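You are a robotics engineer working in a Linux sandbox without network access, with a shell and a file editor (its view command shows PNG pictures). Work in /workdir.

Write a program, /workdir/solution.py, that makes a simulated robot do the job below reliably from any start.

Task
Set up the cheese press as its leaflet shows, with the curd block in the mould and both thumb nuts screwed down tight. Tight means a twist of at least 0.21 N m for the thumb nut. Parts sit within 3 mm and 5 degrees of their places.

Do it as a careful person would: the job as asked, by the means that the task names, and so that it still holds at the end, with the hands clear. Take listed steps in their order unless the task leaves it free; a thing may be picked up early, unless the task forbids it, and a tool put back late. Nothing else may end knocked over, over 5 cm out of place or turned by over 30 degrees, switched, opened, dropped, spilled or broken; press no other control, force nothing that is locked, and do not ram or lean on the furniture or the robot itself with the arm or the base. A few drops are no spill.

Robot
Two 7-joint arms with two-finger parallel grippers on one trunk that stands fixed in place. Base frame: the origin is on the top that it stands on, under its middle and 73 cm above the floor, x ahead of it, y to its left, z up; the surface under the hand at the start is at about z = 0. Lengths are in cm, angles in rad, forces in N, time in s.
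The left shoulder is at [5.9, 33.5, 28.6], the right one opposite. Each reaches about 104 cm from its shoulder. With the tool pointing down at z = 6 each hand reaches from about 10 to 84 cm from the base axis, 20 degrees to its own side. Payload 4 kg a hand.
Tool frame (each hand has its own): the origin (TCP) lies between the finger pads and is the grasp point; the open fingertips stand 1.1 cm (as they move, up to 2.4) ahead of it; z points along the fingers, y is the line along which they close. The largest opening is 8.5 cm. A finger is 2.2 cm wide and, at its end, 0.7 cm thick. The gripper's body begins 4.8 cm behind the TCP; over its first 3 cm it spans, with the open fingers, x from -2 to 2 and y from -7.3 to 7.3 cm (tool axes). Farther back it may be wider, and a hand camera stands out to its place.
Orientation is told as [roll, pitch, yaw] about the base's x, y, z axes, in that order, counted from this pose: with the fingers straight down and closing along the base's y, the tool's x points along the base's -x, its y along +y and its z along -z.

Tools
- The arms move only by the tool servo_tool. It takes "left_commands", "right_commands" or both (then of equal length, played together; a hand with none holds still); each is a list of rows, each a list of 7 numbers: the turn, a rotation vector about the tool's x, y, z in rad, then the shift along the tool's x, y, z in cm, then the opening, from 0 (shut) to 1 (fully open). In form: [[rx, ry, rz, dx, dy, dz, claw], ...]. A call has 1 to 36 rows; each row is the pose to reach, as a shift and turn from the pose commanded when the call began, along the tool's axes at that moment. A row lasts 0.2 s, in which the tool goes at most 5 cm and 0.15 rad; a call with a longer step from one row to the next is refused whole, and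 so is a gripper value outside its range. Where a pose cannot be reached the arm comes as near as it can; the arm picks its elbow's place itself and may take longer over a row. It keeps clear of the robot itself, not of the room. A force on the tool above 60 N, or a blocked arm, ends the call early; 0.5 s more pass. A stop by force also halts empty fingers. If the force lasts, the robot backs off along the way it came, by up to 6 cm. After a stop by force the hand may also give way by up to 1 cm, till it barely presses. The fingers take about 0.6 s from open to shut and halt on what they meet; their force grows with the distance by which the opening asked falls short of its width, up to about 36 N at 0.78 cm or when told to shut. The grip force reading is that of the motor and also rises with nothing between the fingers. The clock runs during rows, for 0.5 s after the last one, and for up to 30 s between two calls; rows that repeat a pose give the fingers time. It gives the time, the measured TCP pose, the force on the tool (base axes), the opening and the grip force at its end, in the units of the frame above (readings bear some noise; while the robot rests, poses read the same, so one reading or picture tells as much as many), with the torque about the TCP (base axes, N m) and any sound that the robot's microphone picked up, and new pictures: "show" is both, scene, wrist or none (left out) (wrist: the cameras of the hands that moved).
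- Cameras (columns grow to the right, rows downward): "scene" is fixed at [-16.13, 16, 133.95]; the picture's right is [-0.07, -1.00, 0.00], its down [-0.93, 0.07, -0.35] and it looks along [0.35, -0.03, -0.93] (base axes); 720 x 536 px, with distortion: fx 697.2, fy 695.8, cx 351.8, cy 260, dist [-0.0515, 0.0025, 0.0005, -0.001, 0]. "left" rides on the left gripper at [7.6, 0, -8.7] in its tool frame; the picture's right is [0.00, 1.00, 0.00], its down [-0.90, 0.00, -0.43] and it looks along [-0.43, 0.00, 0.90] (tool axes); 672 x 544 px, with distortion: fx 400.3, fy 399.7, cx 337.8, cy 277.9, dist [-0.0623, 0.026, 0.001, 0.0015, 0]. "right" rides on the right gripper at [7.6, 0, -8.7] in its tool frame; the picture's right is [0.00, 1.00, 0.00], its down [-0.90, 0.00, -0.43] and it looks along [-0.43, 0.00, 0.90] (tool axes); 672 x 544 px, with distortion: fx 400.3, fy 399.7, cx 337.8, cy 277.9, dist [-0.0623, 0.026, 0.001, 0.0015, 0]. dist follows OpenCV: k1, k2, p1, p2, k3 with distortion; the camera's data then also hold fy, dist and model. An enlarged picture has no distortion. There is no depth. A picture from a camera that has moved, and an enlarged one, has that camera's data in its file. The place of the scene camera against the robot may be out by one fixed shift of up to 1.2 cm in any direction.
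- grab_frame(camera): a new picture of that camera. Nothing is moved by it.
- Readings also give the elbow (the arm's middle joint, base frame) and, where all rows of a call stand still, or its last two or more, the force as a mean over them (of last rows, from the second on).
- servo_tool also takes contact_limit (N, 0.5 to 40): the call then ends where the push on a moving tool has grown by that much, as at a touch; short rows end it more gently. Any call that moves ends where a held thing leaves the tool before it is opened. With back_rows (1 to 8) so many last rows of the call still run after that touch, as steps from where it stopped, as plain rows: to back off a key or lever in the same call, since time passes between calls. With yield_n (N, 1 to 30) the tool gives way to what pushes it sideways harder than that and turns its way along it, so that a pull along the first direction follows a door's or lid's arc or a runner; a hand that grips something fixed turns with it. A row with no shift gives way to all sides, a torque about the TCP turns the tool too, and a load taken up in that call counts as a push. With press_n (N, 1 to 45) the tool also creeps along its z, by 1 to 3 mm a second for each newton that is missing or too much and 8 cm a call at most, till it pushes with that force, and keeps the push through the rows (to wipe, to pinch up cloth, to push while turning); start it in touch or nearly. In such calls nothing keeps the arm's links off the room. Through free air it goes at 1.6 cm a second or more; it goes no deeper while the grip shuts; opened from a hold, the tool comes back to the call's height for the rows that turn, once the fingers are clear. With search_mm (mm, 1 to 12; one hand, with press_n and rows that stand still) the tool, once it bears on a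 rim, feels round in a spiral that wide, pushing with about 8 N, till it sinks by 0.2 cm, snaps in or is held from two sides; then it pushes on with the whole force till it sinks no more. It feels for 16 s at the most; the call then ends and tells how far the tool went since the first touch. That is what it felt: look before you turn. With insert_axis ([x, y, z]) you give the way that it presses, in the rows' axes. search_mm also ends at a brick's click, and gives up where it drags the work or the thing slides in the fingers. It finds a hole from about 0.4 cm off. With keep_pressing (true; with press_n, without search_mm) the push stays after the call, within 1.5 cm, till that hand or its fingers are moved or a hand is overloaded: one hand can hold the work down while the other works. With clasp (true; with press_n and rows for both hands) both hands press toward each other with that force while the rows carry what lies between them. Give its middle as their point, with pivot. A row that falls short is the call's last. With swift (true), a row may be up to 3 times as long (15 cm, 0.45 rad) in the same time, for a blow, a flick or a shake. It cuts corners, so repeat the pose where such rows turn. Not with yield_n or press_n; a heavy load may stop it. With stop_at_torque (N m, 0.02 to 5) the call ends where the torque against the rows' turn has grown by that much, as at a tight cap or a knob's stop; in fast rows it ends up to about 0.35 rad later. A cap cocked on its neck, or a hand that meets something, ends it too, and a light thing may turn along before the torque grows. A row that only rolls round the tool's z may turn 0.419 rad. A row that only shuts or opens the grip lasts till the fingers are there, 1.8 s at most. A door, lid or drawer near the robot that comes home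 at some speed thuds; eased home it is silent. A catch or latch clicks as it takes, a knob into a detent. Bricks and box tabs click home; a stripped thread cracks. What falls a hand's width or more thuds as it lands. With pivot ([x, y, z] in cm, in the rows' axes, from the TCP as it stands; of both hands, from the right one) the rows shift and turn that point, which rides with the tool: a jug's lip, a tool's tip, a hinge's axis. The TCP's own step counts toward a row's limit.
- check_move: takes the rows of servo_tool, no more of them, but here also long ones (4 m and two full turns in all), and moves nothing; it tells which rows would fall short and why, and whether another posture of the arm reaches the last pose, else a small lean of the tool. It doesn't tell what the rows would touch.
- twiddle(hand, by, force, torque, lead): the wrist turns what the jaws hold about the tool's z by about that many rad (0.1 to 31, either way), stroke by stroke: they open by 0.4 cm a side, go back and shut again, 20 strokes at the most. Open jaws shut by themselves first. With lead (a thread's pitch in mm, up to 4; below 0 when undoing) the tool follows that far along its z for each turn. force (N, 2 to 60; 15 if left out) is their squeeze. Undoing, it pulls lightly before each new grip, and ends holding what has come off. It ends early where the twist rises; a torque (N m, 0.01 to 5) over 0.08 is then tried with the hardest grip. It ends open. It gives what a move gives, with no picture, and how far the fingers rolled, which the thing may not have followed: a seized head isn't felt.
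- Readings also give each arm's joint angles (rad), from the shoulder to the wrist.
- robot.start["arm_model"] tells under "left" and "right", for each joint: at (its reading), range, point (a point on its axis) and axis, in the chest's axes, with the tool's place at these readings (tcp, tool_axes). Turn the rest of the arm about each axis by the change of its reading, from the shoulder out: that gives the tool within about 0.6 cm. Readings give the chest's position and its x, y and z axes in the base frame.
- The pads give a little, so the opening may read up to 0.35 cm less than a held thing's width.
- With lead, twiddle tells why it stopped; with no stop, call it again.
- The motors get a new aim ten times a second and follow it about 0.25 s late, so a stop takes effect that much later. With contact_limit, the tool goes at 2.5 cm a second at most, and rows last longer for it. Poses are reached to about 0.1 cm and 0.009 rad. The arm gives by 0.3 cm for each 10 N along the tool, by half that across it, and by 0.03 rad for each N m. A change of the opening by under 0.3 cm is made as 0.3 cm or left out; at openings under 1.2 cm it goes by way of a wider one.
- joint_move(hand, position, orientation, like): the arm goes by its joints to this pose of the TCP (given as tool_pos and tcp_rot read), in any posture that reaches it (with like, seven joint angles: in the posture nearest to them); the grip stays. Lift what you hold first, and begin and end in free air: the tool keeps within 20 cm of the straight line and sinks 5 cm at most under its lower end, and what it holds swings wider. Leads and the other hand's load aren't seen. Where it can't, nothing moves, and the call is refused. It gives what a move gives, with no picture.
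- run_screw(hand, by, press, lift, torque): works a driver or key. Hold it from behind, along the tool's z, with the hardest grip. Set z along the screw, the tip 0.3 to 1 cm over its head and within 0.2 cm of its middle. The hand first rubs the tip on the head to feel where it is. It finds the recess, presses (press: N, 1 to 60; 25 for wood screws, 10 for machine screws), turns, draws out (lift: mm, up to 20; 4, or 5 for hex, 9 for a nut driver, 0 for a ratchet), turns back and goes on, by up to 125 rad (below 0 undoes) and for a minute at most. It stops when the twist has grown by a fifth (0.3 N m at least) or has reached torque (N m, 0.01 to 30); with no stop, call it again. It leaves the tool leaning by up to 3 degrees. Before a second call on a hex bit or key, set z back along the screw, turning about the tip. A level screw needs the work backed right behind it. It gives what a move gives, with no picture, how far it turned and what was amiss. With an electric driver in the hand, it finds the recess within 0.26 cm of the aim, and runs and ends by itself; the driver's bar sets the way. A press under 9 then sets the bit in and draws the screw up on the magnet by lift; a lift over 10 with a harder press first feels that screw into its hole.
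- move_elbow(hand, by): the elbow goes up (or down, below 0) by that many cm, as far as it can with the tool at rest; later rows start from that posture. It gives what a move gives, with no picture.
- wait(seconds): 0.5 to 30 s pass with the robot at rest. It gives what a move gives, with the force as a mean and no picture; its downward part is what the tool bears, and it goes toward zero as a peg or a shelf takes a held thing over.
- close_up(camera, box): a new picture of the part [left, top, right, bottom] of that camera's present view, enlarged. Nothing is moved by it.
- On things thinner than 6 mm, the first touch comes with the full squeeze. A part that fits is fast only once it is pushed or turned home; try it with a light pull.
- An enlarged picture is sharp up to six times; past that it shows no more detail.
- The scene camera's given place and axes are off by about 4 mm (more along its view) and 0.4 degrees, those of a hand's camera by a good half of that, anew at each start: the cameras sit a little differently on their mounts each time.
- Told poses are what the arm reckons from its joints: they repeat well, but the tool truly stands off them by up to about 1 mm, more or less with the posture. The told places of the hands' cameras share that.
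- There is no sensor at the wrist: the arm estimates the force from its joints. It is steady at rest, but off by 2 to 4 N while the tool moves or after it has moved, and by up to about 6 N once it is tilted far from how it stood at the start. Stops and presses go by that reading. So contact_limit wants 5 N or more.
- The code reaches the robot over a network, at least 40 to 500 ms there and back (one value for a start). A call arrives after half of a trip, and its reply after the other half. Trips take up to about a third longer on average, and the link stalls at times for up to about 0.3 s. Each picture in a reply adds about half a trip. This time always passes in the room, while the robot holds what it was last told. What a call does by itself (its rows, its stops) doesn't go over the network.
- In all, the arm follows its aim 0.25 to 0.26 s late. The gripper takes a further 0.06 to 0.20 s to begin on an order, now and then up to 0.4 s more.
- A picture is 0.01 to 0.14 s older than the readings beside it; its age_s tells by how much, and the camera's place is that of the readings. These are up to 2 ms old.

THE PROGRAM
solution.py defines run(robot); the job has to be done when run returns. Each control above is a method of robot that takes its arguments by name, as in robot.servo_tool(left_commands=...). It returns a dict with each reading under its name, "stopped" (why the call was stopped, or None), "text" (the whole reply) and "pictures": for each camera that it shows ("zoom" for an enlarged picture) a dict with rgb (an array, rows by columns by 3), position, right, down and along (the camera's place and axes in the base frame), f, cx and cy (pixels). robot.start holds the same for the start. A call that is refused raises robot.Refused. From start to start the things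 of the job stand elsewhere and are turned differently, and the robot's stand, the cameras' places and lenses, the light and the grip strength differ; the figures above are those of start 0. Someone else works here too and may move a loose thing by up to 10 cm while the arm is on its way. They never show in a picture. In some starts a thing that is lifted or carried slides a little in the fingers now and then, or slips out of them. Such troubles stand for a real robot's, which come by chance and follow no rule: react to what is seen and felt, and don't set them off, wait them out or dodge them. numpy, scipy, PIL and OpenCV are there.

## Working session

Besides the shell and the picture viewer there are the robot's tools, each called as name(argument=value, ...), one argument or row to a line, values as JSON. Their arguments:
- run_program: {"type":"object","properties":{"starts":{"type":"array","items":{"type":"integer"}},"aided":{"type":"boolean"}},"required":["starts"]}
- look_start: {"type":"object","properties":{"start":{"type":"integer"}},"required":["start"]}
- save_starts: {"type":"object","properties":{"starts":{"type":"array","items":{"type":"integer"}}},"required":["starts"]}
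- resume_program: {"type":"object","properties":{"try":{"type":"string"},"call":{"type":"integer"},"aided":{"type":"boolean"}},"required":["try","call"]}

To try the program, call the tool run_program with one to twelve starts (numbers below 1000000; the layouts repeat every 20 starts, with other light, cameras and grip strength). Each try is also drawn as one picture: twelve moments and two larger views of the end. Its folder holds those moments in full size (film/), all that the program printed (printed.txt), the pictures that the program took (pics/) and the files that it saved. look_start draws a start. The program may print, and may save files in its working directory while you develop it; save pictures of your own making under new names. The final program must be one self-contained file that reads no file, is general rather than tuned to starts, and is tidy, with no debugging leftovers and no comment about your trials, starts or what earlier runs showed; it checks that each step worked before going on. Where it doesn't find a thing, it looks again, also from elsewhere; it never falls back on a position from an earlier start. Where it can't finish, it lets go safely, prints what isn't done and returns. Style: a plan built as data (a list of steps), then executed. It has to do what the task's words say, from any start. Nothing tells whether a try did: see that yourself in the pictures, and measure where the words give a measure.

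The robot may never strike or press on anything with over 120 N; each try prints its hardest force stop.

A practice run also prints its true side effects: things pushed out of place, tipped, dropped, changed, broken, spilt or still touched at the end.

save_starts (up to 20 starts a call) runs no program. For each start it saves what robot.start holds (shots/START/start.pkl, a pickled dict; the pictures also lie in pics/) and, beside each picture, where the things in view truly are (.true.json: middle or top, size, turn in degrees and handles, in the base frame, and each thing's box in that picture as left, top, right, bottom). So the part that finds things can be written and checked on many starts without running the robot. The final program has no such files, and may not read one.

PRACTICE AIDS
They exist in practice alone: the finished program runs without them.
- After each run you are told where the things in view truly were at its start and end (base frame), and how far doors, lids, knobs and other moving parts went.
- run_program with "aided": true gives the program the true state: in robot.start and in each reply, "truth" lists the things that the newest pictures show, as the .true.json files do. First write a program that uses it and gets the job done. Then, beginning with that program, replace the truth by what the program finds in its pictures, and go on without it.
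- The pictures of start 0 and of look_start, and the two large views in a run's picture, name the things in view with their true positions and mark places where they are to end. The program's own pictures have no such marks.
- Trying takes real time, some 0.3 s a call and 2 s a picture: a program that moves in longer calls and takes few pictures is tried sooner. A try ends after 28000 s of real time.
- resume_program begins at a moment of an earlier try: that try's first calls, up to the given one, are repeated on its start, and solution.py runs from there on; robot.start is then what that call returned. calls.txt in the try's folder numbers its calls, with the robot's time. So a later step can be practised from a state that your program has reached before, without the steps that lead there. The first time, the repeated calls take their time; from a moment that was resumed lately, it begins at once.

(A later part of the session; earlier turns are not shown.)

```bash
cd /workdir && cat src/a_head.py src/d_parts.py src/f_arm.py src/j_run.py
```

```text
"""Set up the cheese press: stack its parts in the leaflet's order and tighten both thumb nuts.

Lengths are in cm, angles in rad. The parts are found by fitting their shapes to the pictures of
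the hand cameras. PLAN, at the end of the file, lists the steps; run() works through it.
"""
import re
from dataclasses import dataclass, field, replace
from functools import lru_cache
from itertools import islice, product

import cv2
import numpy as np
from scipy.spatial.transform import Rotation

UP = np.array([0.0, 0.0, 1.0])
TOOL_DOWN = np.diag([-1.0, 1.0, -1.0])


class Trouble(Exception):
    """A step did not work out."""


# ------------------------------------------------------------------------------------- geometry

def vec(*values):
    return np.array(values, float)


def norm(v):
    return np.linalg.norm(v, axis=-1)


def unit(v):
    return v / np.maximum(norm(v), 1e-9)[..., None]


def wrap(angle):
    return (angle + np.pi) % (2 * np.pi) - np.pi


def turn(rotvec):
    return Rotation.from_rotvec(rotvec).as_matrix()


def turn_between(a, b):
    """The shortest turn that takes direction a to direction b, as a rotation vector."""
    axis = np.cross(a, b)
    if norm(axis) < 1e-6 and a @ b < 0:
        axis = np.cross(a, vec(0.6, 0.8, 0))
    return unit(axis) * np.arccos(np.clip(a @ b, -1, 1))


@dataclass(frozen=True)
class Pose:
    pos: np.ndarray
    rot: np.ndarray = field(default_factory=lambda: np.eye(3))

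    def __matmul__(self, other):
        return Pose(self.out(other.pos), self.rot @ other.rot)

    def inverse(self):
        return Pose(-self.pos @ self.rot, self.rot.T)

    def out(self, points):
        return points @ self.rot.T + self.pos

    def into(self, points):
        return (points - self.pos) @ self.rot

    def shifted(self, by):
        return Pose(self.pos + by, self.rot)

    def at_height(self, z):
        return Pose(vec(*self.pos[:2], z), self.rot)

    def nudged(self, step):
        return Pose(self.pos + step[:3], turn(step[3:]) @ self.rot)

    def backed(self, by):
        return self.shifted(-by * self.axis)

    def angle_to(self, other):
        return np.arccos(np.clip((np.trace(self.rot.T @ other.rot) - 1) / 2, -1, 1))

    def near(self, other, shift, angle):
        return norm(self.pos - other.pos) < shift and self.angle_to(other) < angle

    @property
    def axis(self):
        return self.rot[:, 2]

    @property
    def tilt(self):
        return np.arccos(np.clip(self.rot[2, 2], -1, 1))

    @property
    def yaw(self):
        return np.arctan2(self.rot[1, 0], self.rot[0, 0])


def level(pos, yaw=0.0):
    return Pose(np.array(pos, float), turn(UP * yaw))


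# ------------------------------------------------------------------------------ the press's parts

@dataclass(frozen=True)
class Kind:
    """A sort of thing. Its origin is the middle of its underside."""
    name: str
    solids: tuple
    tint: tuple
    tint_range: tuple
    marks: tuple = ()
    reversible: bool = False
    rolls: bool = False

    def at(self, pose):
        return Body(self.solids, pose, self.marks)

    @property
    def round(self):
        return isinstance(self.solids[0], Tube)

    @property
    def hull(self):
        if not self.round:
            return self.solids[0]
        return Tube(0, max(solid.outer for solid in self.solids), 0, max(solid.high for solid in self.solids))

    @property
    def height(self):
        return self.hull.high if self.round else self.hull.high[2]

    @property
    def radius(self):
        return self.hull.outer if self.round else np.hypot(*self.hull.high[:2])

    @property
    def shaded(self):
        """The same kind as it may look in the shade of a hand or of other parts."""
        return replace(self, tint=self.tint - 0.3 * UP, tint_range=1.5 * vec(*self.tint_range))

    def middle(self, pose):
        return pose.out(UP * self.height / 2)

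    def likeness(self, view, points):
        return np.exp(-0.5 * (((view.tints(points) - self.tint) / self.tint_range) ** 2).sum(-1))


ROD_OFFSET, ROD_TOP, SLAB_TOP, BOARD_TOP, PITCH = 7.2, 18.6, 3.0, 1.0, 0.125
RODS = (-ROD_OFFSET, ROD_OFFSET)

BOARD = Kind("work board", (Box((-16.3, -33, 0), (16.3, 33, BOARD_TOP)),), (-0.26, 0.26, 0), (0.12, 0.12, 0.5))
BASE = Kind("base", (Box((-6.19, -9.2, 0.45), (6.19, 9.2, 2.94)),
                     *(Tube(0, 0.26, SLAB_TOP, 3.78, x, y) for x in (-3.84, 3.84) for y in (-3.84, 3.84)),
                     *(Tube(0, 0.4, 3.4, ROD_TOP - 0.14, 0, y) for y in RODS),
                     *(Tube(0, 0.27, ROD_TOP - 0.14, ROD_TOP, 0, y) for y in RODS)), (0, 0, 0.3), (0.06, 0.06, 0.4))
ROD_END = (Tube(0, 0.4, -5.1, -0.14), Tube(0, 0.27, -0.14, 0))
DISH = Kind("whey dish", (Tube(4.7, 5.0, 0.4, 1.79), Tube(0, 5.0, 0, 0.4)), (-0.01, 0.02, 0.15), (0.06, 0.07, 0.5))
STAND = Kind("draining stand", (Tube(3.25, 3.65, 0.48, 2.39), Tube(0, 4.55, 0, 0.48)),
             (-0.42, -0.25, -0.25), (0.14, 0.1, 0.45))
MOULD = Kind("mould", (Tube(2.77, 3.1, 0, 5.58),), (-0.02, 0.02, 0.2), (0.06, 0.07, 0.55), reversible=True, rolls=True)
CURD = Kind("curd block", (Tube(0, 2.6, 0.29, 3.72), Tube(0, 2.31, 0, 4.0)), (0.035, -0.21, 0.35), (0.04, 0.07, 0.4),
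            reversible=True, rolls=True)
LID = Kind("lid", (Tube(0, 1.0, 0.65, 2.6), Tube(0, 2.7, 0, 0.65), Tube(0, 0.83, 2.6, 2.78)),
           (0.26, -0.88, 0), (0.09, 0.3, 0.45))
BLOCK = Kind("pressing block", (Tube(0, 1.9, 1.2, 3.83), Tube(1.15, 1.9, 0, 1.2), Tube(0, 1.74, 3.83, 4.0)),
             (0.22, -0.32, 0.05), (0.055, 0.085, 0.4), rolls=True)
BAR = Kind("cross bar", (Box((-1.59, -9.19, 0), (1.59, 9.19, 1.59)),), (0.21, -0.12, -0.3), (0.07, 0.07, 0.3),
           marks=tuple(Tube(0, 0.51, 1.0, 1.62, 0, y) for y in RODS), reversible=True)
COLLAR = Kind("collar", (Tube(0.48, 1.2, 0, 1.18),), (-0.03, 0.04, -0.65), (0.08, 0.09, 0.35), reversible=True, rolls=True)
NUT = Kind("thumb nut", (Tube(0.48, 1.59, 0.5, 1.49), Tube(0.48, 0.8, 0, 0.5)), (0.2, -0.85, -0.1), (0.12, 0.3, 0.6), rolls=True)

# ----------------------------------------------------------------------------------------- arms

MAX_OPENING = 8.5
HIGH = 36.0


def fingertip(opening):
    """How far the fingertips stand ahead of the TCP."""
    return np.sqrt(5.715 ** 2 - (opening / 2 - 0.49) ** 2) - 3.25


def finger_solids(opening):
    half, tip = opening / 2, fingertip(opening)
    links = ((1.12, half, half + 0.8, tip - 1.2, tip), (1.12, half, half + 1.4, tip - 3.9, tip - 1.2),
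             (1.5, half, half + 2.2, tip - 4.6, tip - 3.7), (2.0, half - 1.2, 4.9 + 0.57 * half, tip - 6.4, tip - 4.4),
             (2.0, 0, 6.3 + 0.24 * half, -9.5, tip - 6.2))
    return tuple(Box((-x, min(side * near, side * far), low), (x, max(side * near, side * far), high))
                 for x, near, far, low, high in links for side in (-1, 1))


WRIST = (Box((-3.0, -3.8, -9.0), (3.0, 3.8, -6.2)), Tube(0, 4.3, -15.0, -8.5), Tube(0, 4.8, -36.0, -15.0),
         Box((3.5, -1.6, -12.5), (10.3, 1.6, -7.9)), Box((-6.2, -2.0, -14.5), (-3.5, 2.0, -8.5)),
         Box((3.5, -4.7, -18.5), (7.6, 4.7, -14.5)))


def tool_rotation(yaw, swing=(0, 0, 0)):
    return turn(vec(*swing)) @ turn(UP * yaw) @ TOOL_DOWN


def split_rotation(rot):
    """A tool's rotation as its yaw and its swing away from straight down."""
    swing = turn_between(-UP, rot[:, 2])
    return Pose(np.zeros(3), turn(-swing) @ rot @ TOOL_DOWN).yaw, swing


def high_pose(x, y, degrees):
    return Pose(vec(x, y, HIGH), tool_rotation(np.radians(degrees)))


PARKED = {"left": high_pose(30, 58, -90), "right": high_pose(30, -38, 90)}


class Link:
    """Calls the robot and keeps its newest readings."""

    def __init__(self, robot):
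        self.robot, self.readings = robot, robot.start

    def call(self, control, **arguments):
        try:
            reply = getattr(self.robot, control)(**arguments)
        except self.robot.Refused as refusal:
            raise Trouble(f"{control} was refused: {refusal}") from refusal
        if "left_tool_pos" in reply:
            self.readings = reply
        return reply


class Arm:
    UPPER, FORE, HAND, EASY_SPAN = 42.1, 31.4, 30.95, 69.0

    def __init__(self, link, side):
        self.link, self.side = link, side
        start = link.robot.start
        model = start["arm_model"][side]
        self.shoulder = vec(*model["point"][0][:2], model["point"][1][2]) + start["chest position"]
        self.parked, self.other_hand = PARKED[side], next(pose.pos for other, pose in PARKED.items() if other != side)
        self.handed = -np.sign(model["axis"][0][2])
        self.opening = min(self.width, MAX_OPENING)
        self.eye = Eye()

    def read(self, name):
        return self.link.readings[f"{self.side}_{name}"]

    @property
    def width(self):
        return self.read("grip_width")

    @property
    def pose(self):
        return Pose(vec(*self.read("tool_pos")), Rotation.from_euler("xyz", self.read("tcp_rot")).as_matrix() @ TOOL_DOWN)

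    def bearing(self, pose):
        reach = pose.pos - self.HAND * pose.axis - self.shoulder
        return np.arctan2(reach[1], reach[0])

    def posture(self, pose):
        """Joint angles, with the elbow up, for a pose; and the distance from shoulder to wrist."""
        reach = pose.pos - self.HAND * pose.axis - self.shoulder
        span, bearing = norm(reach), self.bearing(pose)
        bend = np.arccos(np.clip((span ** 2 - self.UPPER ** 2 - self.FORE ** 2) / (2 * self.UPPER * self.FORE), -1, 1))
        lean = np.arccos(reach[2] / span) - np.arctan2(self.FORE * np.sin(bend), self.UPPER + self.FORE * np.cos(bend))
        across = vec(-np.sin(bearing), np.cos(bearing), 0)
        forearm = turn(across * (lean + bend)) @ UP
        hinge = unit(np.cross(forearm, pose.axis))
        twist = np.arctan2(np.cross(across, hinge) @ forearm, across @ hinge)
        roll = np.arctan2(np.cross(hinge, pose.rot[:, 1]) @ pose.axis, hinge @ pose.rot[:, 1])
        return vec(-self.handed * bearing, lean, 0, bend, self.handed * twist, np.arccos(forearm @ pose.axis),
                   wrap(self.handed * roll + np.pi)), span

    def strain(self, pose):
        """0 for an easy pose, 1 or more for one at the arm's limits or too near the parked other arm."""
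        joints, span = self.posture(pose)
        hand = (pose.pos - np.outer((0, self.HAND), pose.axis))[:, :2]
        to_hand, to_shoulder = (norm(hand - point[:2]).min() for point in (self.other_hand, self.shoulder * (1, -1, 1)))
        return max(0, (26.5 - span) / 2.2, (span - 65) / 7, (abs(joints[6]) - 2.3) / 0.45, (joints[5] - 1.8) / 0.17,
                   (0.6 - joints[5]) / 0.3, (abs(joints[4]) - 1.3) / 0.7, (abs(joints[0]) - 1.5) / 0.5,
                   (32 - to_hand) / 9, (20 - to_shoulder) / 5)

    def raised(self, pose, height):
        """The pose at a height or above it, drawn toward the shoulder where it would be out of reach there."""
        if pose.pos[2] >= height:
            return pose
        pose = pose.at_height(height)
        reach = pose.pos - self.HAND * pose.axis - self.shoulder
        excess = norm(reach[:2]) - np.sqrt(self.EASY_SPAN ** 2 - reach[2] ** 2)
        return pose.shifted(-unit(reach * (1, 1, 0)) * max(excess, 0))

    def route(self, here, goals, step):
        """Poses a row apart, through the goals. The wrist turns the way that its stops allow."""
        poses, roll = [], self.read("joint angles")[6]
        for goal in goals:
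            (yaw, swing), (goal_yaw, goal_swing) = split_rotation(here.rot), split_rotation(goal.rot)
            spin, swept = wrap(goal_yaw - yaw), wrap(self.bearing(goal) - self.bearing(here))
            if abs(spin) > 0.1 or abs(swept) > 0.1:
                wanted = self.posture(goal)[0][6]
                spin = min(spin + 2 * np.pi * vec(-1, 0, 1), key=lambda s: abs(roll - self.handed * (s - swept) - wanted))
            roll -= self.handed * (spin - swept)
            count = int(max(norm(goal.pos - here.pos) / step, (abs(spin) + norm(goal_swing - swing)) / 0.14)) + 1
            poses += [Pose(here.pos + (goal.pos - here.pos) * u, tool_rotation(yaw + spin * u, swing + (goal_swing - swing) * u))
                      for u in [*np.arange(1, count + 1) / count, 1]]
            here = goal
        return poses

    def rows(self, start, poses):
        return [[*map(float, Rotation.from_matrix(start.rot.T @ pose.rot).as_rotvec()), *map(float, start.into(pose.pos)),
                 float(self.opening / MAX_OPENING)] for pose in poses]

    def play(self, poses, **options):
        """Run through the poses; gives the reason if the robot stopped on the way."""
        start = self.pose
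        for first in range(0, len(poses), 36):
            piece = poses[first:first + 36]
            reply = self.link.call("servo_tool", **{f"{self.side}_commands": self.rows(start, piece)}, **options)
            start = piece[-1]
            if reply["stopped"] or not self.pose.near(start, 0.9, 0.1):
                return reply["stopped"] or "a pose on the way is out of its reach"
        return None

    def move(self, *goals, step=3.5, **options):
        return self.play(self.route(self.pose, goals, step), **options)

    def go(self, *goals, step=3.5):
        stopped = self.move(*goals, step=step)
        if stopped:
            raise Trouble(f"the {self.side} hand was stopped: {stopped}")

    def feel(self, goal, step, limit):
        """Go slowly toward a goal until something is in the way. A single stop may be the force reading's noise."""
        for _ in range(2):
            stopped = self.move(goal, step=step, contact_limit=limit)
            if stopped and "force" not in stopped:
                raise Trouble(f"the {self.side} hand was stopped: {stopped}")
            if not stopped or self.pose.near(goal, 0.15, 1):
                return

    def set_opening(self, opening):
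        self.opening = float(np.clip(opening, 0, MAX_OPENING))
        self.play([self.pose] * 3)

    def unfold(self, goal):
        """Go by the joints to a pose in free air, into the posture with the elbow up."""
        self.link.call("joint_move", hand=self.side, position=[*map(float, goal.pos)],
                       orientation=[*map(float, Rotation.from_matrix(goal.rot @ TOOL_DOWN).as_euler("xyz"))],
                       like=[*map(float, self.posture(goal)[0])])

    def settle(self, goal):
        """Take out what is left of the way to a goal."""
        if not self.pose.near(goal, 0.04, 0.004):
            self.go(goal)
        if not self.pose.near(goal, 0.4, 0.04):
            raise Trouble(f"the {self.side} hand fell short by {norm(self.pose.pos - goal.pos):.1f} cm")

    def look(self):
        picture = self.link.call("grab_frame", camera=self.side)["pictures"][self.side]
        self.eye.compare(self.pose, vec(*picture["position"]))
        return View(picture, self.eye, [Body(finger_solids(self.width), self.pose)])


# ------------------------------------------------------------------------------------- the plan

@dataclass(frozen=True)
class Step:
    name: str
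    action: object
    arguments: tuple = ()


NUT_SEATS = [Seat(17.05, ROD_TOP, y=y) for y in RODS]
NUT_NEARLY_DOWN = 16.36

PLAN = [
    Step("find the parts", Job.survey, ((BAR, DISH, STAND, MOULD, LID, NUT, NUT, CURD, BLOCK, COLLAR, COLLAR),)),
    Step("whey dish between the pins of the base", Job.stack, (DISH, Seat(SLAB_TOP, 3.8))),
    Step("draining stand into the dish", Job.stack, (STAND, Seat(3.4, 4.8, DISH, play=0.1))),
    Step("mould into the stand", Job.stack, (MOULD, Seat(3.9, 5.8, STAND, play=0.1))),
    Step("curd block into the mould", Job.stack, (CURD, Seat(3.9, 9.5, MOULD, drop=3.0))),
    Step("lid onto the curd", Job.stack, (LID, Seat(7.9, 9.5, MOULD, play=0.03))),
    Step("pressing block over the lid's knob", Job.stack, (BLOCK, Seat(9.5, 10.7, LID, play=0.1))),
    Step("cross bar over the rods", Job.stack, (BAR, Seat(13.5, ROD_TOP, aside=5))),
    *(Step("collar onto a rod", Job.stack, (COLLAR, Seat(15.1, ROD_TOP, y=y, drop=0.2))) for y in RODS),
    *(Step("thumb nut onto a rod", Job.stack, (NUT, seat)) for seat in NUT_SEATS),
    *(Step("run a thumb nut down", Job.run_down, (seat, NUT_NEARLY_DOWN)) for seat in NUT_SEATS),
    Step("tighten both thumb nuts", Job.tighten, (NUT_SEATS[::-1], NUT_NEARLY_DOWN + 0.2)),
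    Step("take the hands clear", Job.stand_clear),
]


def run(robot):
    job = Job(robot)
    for number, step in enumerate(PLAN):
        try:
            job.perform(step)
        except Trouble as trouble:
            job.give_up()
            print(f"Stopped, as {trouble}. Not done: {'; '.join(left.name for left in PLAN[number:])}.")
            return
    print("The cheese press is set up and both thumb nuts are tight.")
```

```bash
cd /workdir && cat src/g_plan.py src/h_scene.py dev/probe.py
```

```text
# ------------------------------------------------------------------------------- choosing grasps

@dataclass(frozen=True)
class Grip:
    """How a kind of part is held: the fingertips stand at tip_height on it and stay above its ledge.

    room and release are added to the opening for taking and letting go; offset is from the part's axis.
    The jaws close by each of the squeezes in turn until the grip is firm enough.
    """
    width: float
    tip_height: float
    ledge: float = 0.0
    room: float = 1.7
    release: float = 1.0
    offset: float = 0.0
    squeezes: tuple = (MAX_OPENING,)


GRIPS = {
    DISH: Grip(0.3, 0.7, ledge=0.4, room=2.0, offset=4.72),
    STAND: Grip(7.3, 1.3, ledge=1.1, room=1.2, release=0.7),
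    MOULD: Grip(6.2, 3.6),
    CURD: Grip(5.2, 2.9, squeezes=(0.25, 0.3, 0.35, 0.4, 0.45)),
    LID: Grip(2.0, 1.5, ledge=0.65),
    BLOCK: Grip(3.8, 2.0),
    BAR: Grip(3.2, 0.25),
    COLLAR: Grip(2.4, 0.2),
    NUT: Grip(3.2, 0.4),
}
LEANS = (0, 0.25, -0.25, 0.45, -0.45, 0.62, -0.62)
TIPPING_LEANS = (0.95, -0.95, 1.57, -1.57, 2.19, -2.19, 2.52, -2.52)
HOVER = 9.0


def grasp_pose(kind, lean, side=1):
    """The tool's pose in a part's frame, leaning about the line along which the fingers close."""
    grip = GRIPS[kind]
    rot = turn(UP * (0 if kind.round else np.pi / 2)) @ TOOL_DOWN @ turn(vec(0, lean, 0))
    if abs(np.cos(lean)) < 0.1:
        return Pose(UP * kind.height / 2, rot).backed(fingertip(grip.width) - 0.6)
    to_corner = np.clip(1.4 * rot[2, 0], -0.7, 0.7) * np.sign(rot[2, 2])
    height = max(grip.tip_height, grip.ledge + 0.2 + (1.12 - abs(to_corner)) * abs(rot[2, 0]))
    touch = vec(0, side * grip.offset, height if abs(lean) < np.pi / 2 else kind.height - height)
    return Pose(touch - rot @ vec(to_corner, 0, fingertip(grip.width)), rot)


def grasps(kind, leans):
    """The ways to hold a part, as cost, grip and grasp. One that lies on its side may also be held by its ends."""
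    grip = GRIPS[kind]
    for lean, side in product(leans or LEANS + TIPPING_LEANS * kind.rolls, (1, -1) if grip.offset else (1,)):
        yield 0.8 * abs(np.sin(lean)), grip, grasp_pose(kind, lean, side)
    for roll in (np.pi / 2, -np.pi / 2) * (kind.rolls and not leans):
        grasp = Pose(UP * kind.height / 2, turn(vec(roll, 0, 0)))
        yield 1.5, replace(grip, width=kind.height), grasp.backed(fingertip(kind.height) - 0.6 * kind.radius)


def same_poses(kind, pose, either_way_up=False):
    """The poses in which a part looks the same."""
    if kind.round:
        heading = np.arctan2(pose.axis[1], pose.axis[0]) if pose.tilt > 0.05 else 0.0
        pose = Pose(pose.pos, turn(turn_between(UP, pose.axis)) @ turn(UP * heading))
    poses = [pose @ level((0, 0, 0), spin) for spin in np.arange(0, 6.2, np.pi / 12 if kind.round else np.pi)]
    return poses + [spun @ Pose(UP * kind.height, turn(vec(0, np.pi, 0))) for spun in poses if either_way_up]


def same_pose_near(kind, pose, like):
    return min(same_poses(kind, pose, kind.reversible), key=like.angle_to)


@lru_cache(maxsize=None)
def hand_shape(opening):
    fingers = finger_solids(opening)
    skins = [solid.skin(0.8 if solid in fingers[:4] else 2.0) for solid in fingers + WRIST]
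    return fingers + WRIST, np.vstack(skins)


class Room:
    """The things that a hand has to keep clear of. The soft ones may be brushed if need be."""

    def __init__(self, hard, soft, rods):
        self.hard, self.soft, self.rods, self.rod_skin = hard, soft, rods, rods.skin(0.7)

    def gaps(self, tool, opening, load=None):
        """The distance from the hand, with the points of its load, to each hard thing and to the soft ones."""
        solids, skin = hand_shape(round(opening, 1))
        points = tool.out(skin if load is None else np.vstack([skin, load]))
        near = [body for body in self.hard if body.distance(tool.pos - np.outer((0, 12, 24), tool.axis)).min() < 16]
        to_rods = min(self.rods.distance(points).min(), Body(solids, tool).distance(self.rod_skin).min())
        return vec(to_rods, *(body.distance(points).min() for body in near)), self.soft.distance(points).min()

    def crowding(self, tool, opening):
        hard, soft = self.gaps(tool, opening)
        if hard.min() < 0.03:
            return np.inf
        return (np.maximum(1.3 - hard, 0) ** 2).sum() + 0.4 * max(1.5 - soft, 0)


@dataclass
class Transfer:
    """An arm, its grip and grasp of a part, and the part's poses before and after."""
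    cost: float
    arm: Arm = None
    grip: Grip = None
    grasp: Pose = None
    start: Pose = None
    target: Pose = None


def easiest(arm, grasp, poses, openings, room, shunned=(), rise=HOVER):
    """Of a part's poses, the one that an arm reaches most easily with a grasp, and its cost."""
    options = []
    for pose in poses:
        tool = pose @ grasp
        if tool.axis[2] < -0.5:
            ways = [tool, tool.backed(HOVER), tool.shifted(UP * rise)]
            strain = max(arm.strain(way) for way in ways)
            if strain < 1:
                cost = 1.5 * strain ** 2 + 0.4 * (np.pi - tool.tilt) + 0.15 * abs(arm.posture(tool)[0][6]) / np.pi
                cost += 0.004 * norm(tool.pos - arm.pose.pos) + 0.03 * tool.angle_to(arm.pose)
                cost += sum(side == arm.side and tool.near(failed, 3, 0.3) for side, failed in shunned)
                options.append((cost, pose, ways))
    best = np.inf, None
    for cost, pose, ways in sorted(options, key=lambda option: option[0]):
        if cost < best[0]:
            cost += max(room.crowding(ways[0], opening) for opening in openings)
        if cost < best[0]:
            cost += 0.3 * max(room.crowding(way, max(openings)) for way in [*ways[1:], ways[0].shifted(UP * rise / 2)])
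        best = min(best, (cost, pose), key=lambda option: option[0])
    return best


def plan_transfer(arms, kind, pose, targets, room, shunned, leans=None):
    """The easiest way to take a part from its pose to one of the targets."""
    best = Transfer(np.inf)
    starts, ends = same_poses(kind, pose, kind.reversible), [end for target in targets for end in same_poses(kind, target)]
    for (cost, grip, grasp), arm in product(grasps(kind, leans), arms):
        if cost < best.cost:
            effort, start = easiest(arm, grasp, starts, (grip.width, grip.width + grip.room), room, shunned)
            cost += effort
        if cost < best.cost:
            effort, target = easiest(arm, grasp, ends, (grip.width, grip.width + grip.release), room, shunned, rise=14)
            cost += effort
        if cost < best.cost:
            best = Transfer(cost, arm, grip, grasp, start, target)
    return best


# ---------------------------------------------------------------------------- keeping track of things

SETTLED = (0.3, 0.3, 0.01, 1e-3, 1e-3, 3e-4)


@dataclass(frozen=True)
class Seat:
    """Where a part belongs, from the base's origin.

    Its underside ends at height, first meets the guide at mouth, and is let go drop above its end.
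    It may be set off the guide's middle by play. A part that would hide the press is held aside for the look.
    """
    height: float
    mouth: float
    guide: Kind = BASE
    play: float = 0.0
    y: float = 0.0
    drop: float = 0.05
    aside: float = 0.0


@dataclass(eq=False)
class Part:
    """One thing, the views that show it where it lies now, and its seat once it is there."""
    kind: Kind
    pose: Pose
    views: list = field(default_factory=list)
    seat: Seat = None

    @property
    def body(self):
        return self.kind.at(self.pose)

    @property
    def middle(self):
        return self.kind.middle(self.pose)


def around(point, reach):
    return point[:2] - reach, point[:2] + reach


def find_bench(views):
    """The bench and the pose of the base on it; also takes each camera's colour cast from the board."""
    for spot in islice(likely_spots(BOARD, views, [], WORKSPACE, lambda points: 0), 1):
        bench = Bench(sight(BOARD, spot.at_height(0), views, [], reach=2).body)
        top = bench.board.skin(2)
        top = top[top[:, 2] > 0.7 * BOARD_TOP]
        for eye in {view.eye for view in views}:
            tints = np.vstack([view.tints(top[view.sees(top)]) for view in views if view.eye is eye]) + eye.cast
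            blue = tints[tints[:, 1] > tints[:, 0] + 0.3]
            if len(blue) > 10:
                eye.cast = (np.median(blue, 0) - BOARD.tint) * (1, 1, 0)
        base = bench.search(BASE, views, bench.screens)
        if base:
            return bench, base.body.pose
    return None


class Scene:
    """The bench, the base and the other parts, as last seen."""

    def __init__(self, bench, base_pose):
        self.bench, self.base = bench, Part(BASE, base_pose)
        self.parts, self.rests = [self.base], []
        self.move_base(base_pose)

    def add(self, part):
        self.parts.append(part)
        if part.kind is BAR and part.pose.pos[2] > BOARD_TOP + REST_HEIGHT / 2:
            self.rests.append(Body(BAR_RESTS, part.pose))

    def loose(self, kind):
        return next(part for part in self.parts if part.kind is kind and not part.seat)

    def seated(self, seat):
        return next(part for part in self.parts if part.seat is seat)

    def guide(self, seat):
        return next(part for part in self.parts if part.kind is seat.guide)

    def bodies(self, but=None):
        return [*self.bench.screens, *(part.body for part in self.parts if part is not but)]

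    def room(self, but=None):
        bench, parts = self.bench, [part.body for part in self.parts if part not in (but, self.base)]
        return Room([TABLE, bench.board, bench.slab, *bench.screens, *self.rests, *parts], bench.clutter,
                    Body(BASE.solids[5:], self.base.pose))

    def home(self, seat):
        """The pose of a part in its seat: on the base's axis, as far as its guide leaves it free."""
        pose = self.base.pose @ level((0, seat.y, seat.height))
        astray = (self.guide(seat).pose.pos - self.base.pose.pos) * (1, 1, 0)
        return pose.shifted(unit(astray) * max(norm(astray) - seat.play, 0))

    def free_spots(self, part, count):
        """Places on the board with much room round them, near the part."""
        board = self.bench.board
        spots = board.pose.out(np.array([(x, y, BOARD_TOP) for x in np.arange(-12, 9, 2) for y in np.arange(-28, 29, 2)]))
        covered = spots[:, None] + part.kind.at(level((0, 0, 0), board.pose.yaw)).skin(part.kind.radius / 4)
        gaps = np.min([body.distance(covered).min(1) for body in self.bodies(but=part) + self.rests], 0)
        merits = np.minimum(gaps, 11) - 0.05 * norm(spots - part.middle)
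        merits[(gaps < 1.5) | (inset(board, covered).min(1) < 1.5)] = -np.inf
        while count and np.isfinite(merits.max()):
            best, count = spots[merits.argmax()], count - 1
            merits[norm(spots - best) < 10] = -np.inf
            yield level(best, board.pose.yaw)

    def move_base(self, pose):
        pose = level((*pose.pos[:2], BOARD_TOP), pose.yaw)
        for part in self.parts:
            if part.seat:
                part.pose = pose @ self.base.pose.inverse() @ part.pose
        self.base.pose, self.bench.slab = pose, Body(BASE.solids[:5], pose)

    def fit_base(self, pose, views, leeway):
        """The best of several fits of the base, begun round about a pose."""
        change = pose @ self.base.pose.inverse()
        others = [part.body.at(change @ part.pose) if part.seat else part.body for part in self.parts[1:]]
        return max((fit(BASE.at(pose.shifted(by)), views, others + self.bench.screens, leeway, 0.45)
                    for by in [0 * UP, *(0.2 * way for way in compass(4))]), key=lambda seen: seen.score)

    def find_base(self, views):
        """Find the base, with all that sits on it, at or near its last place."""
        last = self.base.pose
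        seen = self.fit_base(last, views, FLAT)
        spots = likely_spots(BASE, views, self.bench.screens, around(last.pos, 26), lambda points: BOARD_TOP)
        for spot in islice(spots, 3 * (seen.score < SURE)):
            rough = fit(BASE.at(same_pose_near(BASE, spot.at_height(last.pos[2]), last)), views, [], FLAT, 1.5)
            if rough.body.pose.near(last, 15, 1):
                seen = max(seen, self.fit_base(rough.body.pose, views, FLAT), key=lambda seen: seen.score)
        if seen.score < CLEAR:
            raise Trouble("the base was not found again")
        self.move_base(seen.body.pose)
        self.base.views = views

    def follow_press(self, view, seat):
        """Measure the base again, and then what guides a part into the seat."""
        seen = self.fit_base(self.base.pose, [view], SETTLED)
        if seen.score < CONVINCING or not seen.body.pose.near(self.base.pose, 0.5, 0.1):
            raise Trouble("the base is not where it was")
        self.move_base(seen.body.pose)
        if seat.guide is not BASE:
            self.follow_seated(self.guide(seat), view)
        elif seat.y:
            top = self.base.pose @ level((0, seat.y, ROD_TOP))
            seen = fit(Body(ROD_END, top), [view], self.bodies(but=self.base), SETTLED, 0.15)
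            if seen.score > CLEAR and seen.body.pose.near(top, 0.15, 0.1):
                self.move_base(self.base.pose.shifted(seen.body.pose.pos - top.pos))

    def follow_seated(self, part, view):
        """Measure a part in the press again; tells whether the view bears it out."""
        seen = sight(part.kind.shaded, part.pose, [view], self.bodies(but=part), SETTLED, 0.3)
        if seen.score > CONVINCING:
            part.pose = seen.body.pose
        return seen.score > CONVINCING

    def follow_on_press(self, part, seat, views):
        """Look for a part in its seat, or caught on its way there; tells whether it was found."""
        kind, home, others = part.kind.shaded, self.home(seat), self.bodies(but=part)
        seated = sight(kind, home, views, others, SETTLED, 0.3)
        caught = max((sight(kind, home.shifted(UP * rise), views, others, FREE)
                      for rise in np.arange(0.4, seat.mouth - seat.height + 1, 0.6)), key=lambda seen: seen.score)
        if seated.score > max(CLEAR, caught.score - 0.1) and seated.body.pose.near(home, 0.35, 0.1):
            part.pose, part.seat = seated.body.pose, seat
        elif caught.score > CLEAR:
            part.pose, part.views = caught.body.pose, views
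        return max(seated.score, caught.score) > CLEAR

    def follow(self, part, views, reach=14):
        """Find a loose part in new views, where it was or near by; tells whether it was found."""
        kind, others = part.kind, self.bodies(but=part)
        seen = fit(part.body, views, others, FLAT, 0.7)
        if seen.score < SURE or norm(seen.body.pose.pos - part.pose.pos) > 0.4:
            seen = sight(kind.shaded, part.pose, views, others)
            moved = self.bench.search(kind, views, others, around(part.middle, reach))
            seen = moved if moved and moved.evidence > seen.evidence else seen
        if seen.score < CONVINCING:
            return False
        middle = kind.middle(seen.body.pose)
        part.views = part.views * bool(norm(middle - part.middle) < 0.7) + views
        kept = sight(kind.shaded, seen.body.pose, best_views(part.views, middle, others) or views, others)
        anew = self.bench.identify(kind, level(middle, seen.body.pose.yaw), part.views, others)
        part.pose = (anew if anew.score > CONVINCING and anew.evidence > kept.evidence - 0.07 * kept.extent else kept).body.pose
        return True

    def refresh(self, view, but):
        """Follow the loose parts that the view should show in full but does not."""
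        for part in self.parts:
            if not part.seat and part not in (but, self.base):
                others = self.bodies(but=part)
                if view.sees(part.body.skin(1.0), others).all() and fit(part.body, [view], others, FLAT, 0.5).score < CLEAR:
                    self.follow(part, [view])


# ---- development probe
import time as _time
_N={'whey dish':'whey dish','draining stand':'draining stand','mould':'cheese mould','curd block':'curd block','lid':'mould lid','pressing block':'pressing block','cross bar':'cross bar','collar':'spacer collar','thumb nut':'thumb nut','base':'cheese press base'}
_S=dict(truth=[],n=0,job=None,sights=[],seen={})
_log=open('log.txt','w')
def _p(*a):
    j=_S['job']; print(f"[{_S['n']} t{j.link.readings['time']:.0f}]",*a,file=_log,flush=True)
_r=lambda v,n=2:np.round(v,n).tolist()
_call=Link.call
def _c(self,control,**kw):
    r=_call(self,control,**kw); _S['n']+=1
    if control=='grab_frame':
        _S['truth']=r.get('truth',[]); _S['pic']=_S['n']
    if r.get('stopped'): _p('  STOP',control,r['stopped'][:90],'F',r.get(_S['job'].arm.side+'_force'))
    if 'out of reach' in r.get('text',''): _p('  REACH',[l[:200] for l in r['text'].split('\n') if 'out of reach' in l],r[_S['job'].arm.side+'_joint angles'])
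    if r.get('sound') or 'sound' in r.get('text',''): _p('  SOUND',[l for l in r['text'].split('\n') if 'sound' in l])
    return r
Link.call=_c
def _err(part):
    T=[t for t in _S['truth'] if t['name']==_N[part.kind.name] and 'tilt' in t]
    s=f"{part.kind.name} at {_r(part.middle,1)} tilt {np.degrees(part.pose.tilt):.0f}"
    if T:
        t=min(T,key=lambda t:norm(part.middle-t['centre'])); s+=f" err {_r(part.middle-t['centre'])} ttilt {t['tilt']}"
        if not part.kind.round: s+=f" dyaw {(np.degrees(part.pose.yaw)-t['yaw']-90+90)%180-90:.1f}"
    return s
_fit=fit; _sight=sight; _ev=[]
def fit(body,*a,**k):
    s=_fit(body,*a,**k); _S['sights'].append([body.pose,s,None]); return s
def sight(*a,**k):
    s=_sight(*a,**k); _S['sights'][-1][2]=s.score; return s
def _sc(n=4): return ' '.join(f"{s.score:.2f}{'' if c is None or c>s.score-.01 else '(%.2f)'%c}/{s.extent}/{norm(s.body.pose.pos-p.pos):.2f}" for p,s,c in _S['sights'][:n])+(f' +{len(_S["sights"])-n}' if len(_S['sights'])>n else '')
_look=Arm.look
def _l(self):
    import pickle
    v=_look(self); j=_S['job']; T=lambda p:(p.pos,p.rot)
    if j.scene:
        _ev.append(dict(call=_S['n'],side=self.side,tool=T(self.pose),w=self.read('grip_width'),seat=T(self.eye.seat),cast=self.eye.cast,offset=self.eye.offset,truth=_S['truth'],board=T(j.scene.bench.board.pose),
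            parts=[(p.kind.name,T(p.pose),bool(p.seat)) for p in j.scene.parts],load=j.scene.parts.index(j.load) if j.load else None,in_hand=T(j.in_hand) if j.load else None,by=__import__('sys')._getframe(1).f_code.co_name))
        pickle.dump(_ev,open('events.pkl','wb'))
    return v
Arm.look=_l
def _wrap(cls,name,after):
    f=getattr(cls,name)
    def g(self,*a,**k):
        keep=_S['sights']; _S['sights']=[]
        try: r=f(self,*a,**k)
        except Trouble as e:
            if not getattr(e,'told',0): _p('TROUBLE in',name,e,_sc()); e.told=1
            raise
        after(self,r,*a); _S['sights']=keep; return r
    setattr(cls,name,g)
_init=Job.__init__
def _i(self,robot): _S['job']=self; _init(self,robot)
Job.__init__=_i
_D=lambda x:int(round(np.degrees(x)))
def _tr(T):
    a,b=T.start@T.grasp,T.target@T.grasp
    return f"{T.arm.side} cost {T.cost:.1f} yaw {_D(split_rotation(a.rot)[0])}>{_D(split_rotation(b.rot)[0])} lean {180-_D(a.tilt)}>{180-_D(b.tilt)} to {_r(T.target.pos,1)}"
_wrap(Job,'survey',lambda s,r,*a:_p('survey',[(_r(x.eye.seat.pos),_r(x.eye.cast)) for x in s.arms],'; '.join(f"{p.kind.name} {_r(p.middle,1)} t{_D(p.pose.tilt)}" for p in s.scene.parts)))
_wrap(Job,'choose',lambda s,r,part,seat:_p('CHOOSE',part.kind.name,_tr(r[0]),'direct' if r[1] else 'RELAY'))
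_wrap(Job,'take',lambda s,r,part,T:_p(' take',r,'w',s.arm.read('grip_width'),s.arm.read('grasp_force'),_sc(1),'j3',s.arm.read('joint angles')[2]))
_wrap(Job,'watch_load',lambda s,r,*a:_p('  load',_err(s.load),_sc()))
_wrap(Job,'lower',lambda s,r,*a:_p(f'  lower left {r:.2f} F',s.arm.read('force')))
_wrap(Job,'confirm',lambda s,r,part,seat:_p(' confirm',_err(part),'off',_r(part.pose.pos-s.scene.home(seat).pos)))
_wrap(Job,'reach_nut',lambda s,r,nut:_p(' reach',s.arm.side,_err(nut),_sc()))
_wrap(Job,'twist',lambda s,r,nut,ang:_p(f' twist {ang:.1f}',r))
_wrap(Job,'find_again',lambda s,r,part,seat:_p(' found again',_err(part)))
_wrap(Job,'free_hand',lambda s,r:_p(' hand freed'))
_wrap(Scene,'follow',lambda s,r,part,*a:_p('  follow',r,_err(part),_sc(2)))
_wrap(Scene,'follow_press',lambda s,r,v,seat:_p('  base',_err(s.base).split('err')[-1],'%.2f'%max(x[1].score for x in _S['sights'][:5]),(_S['sights'].__delitem__(slice(5)),_sc())[1]))
_wrap(Scene,'follow_seated',lambda s,r,part,v:_p('  seated',r,_err(part),_sc()))
PLAN=[replace(step,action=getattr(Job,step.action.__name__)) for step in PLAN]
_wrap(Scene,'find_base',lambda s,r,v:_p(' BASE again',_err(s.base),_sc(1)))
_wrap(Scene,'follow_on_press',lambda s,r,part,*a:_p(' on press',r,bool(part.seat),_err(part),_sc(3)))
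```

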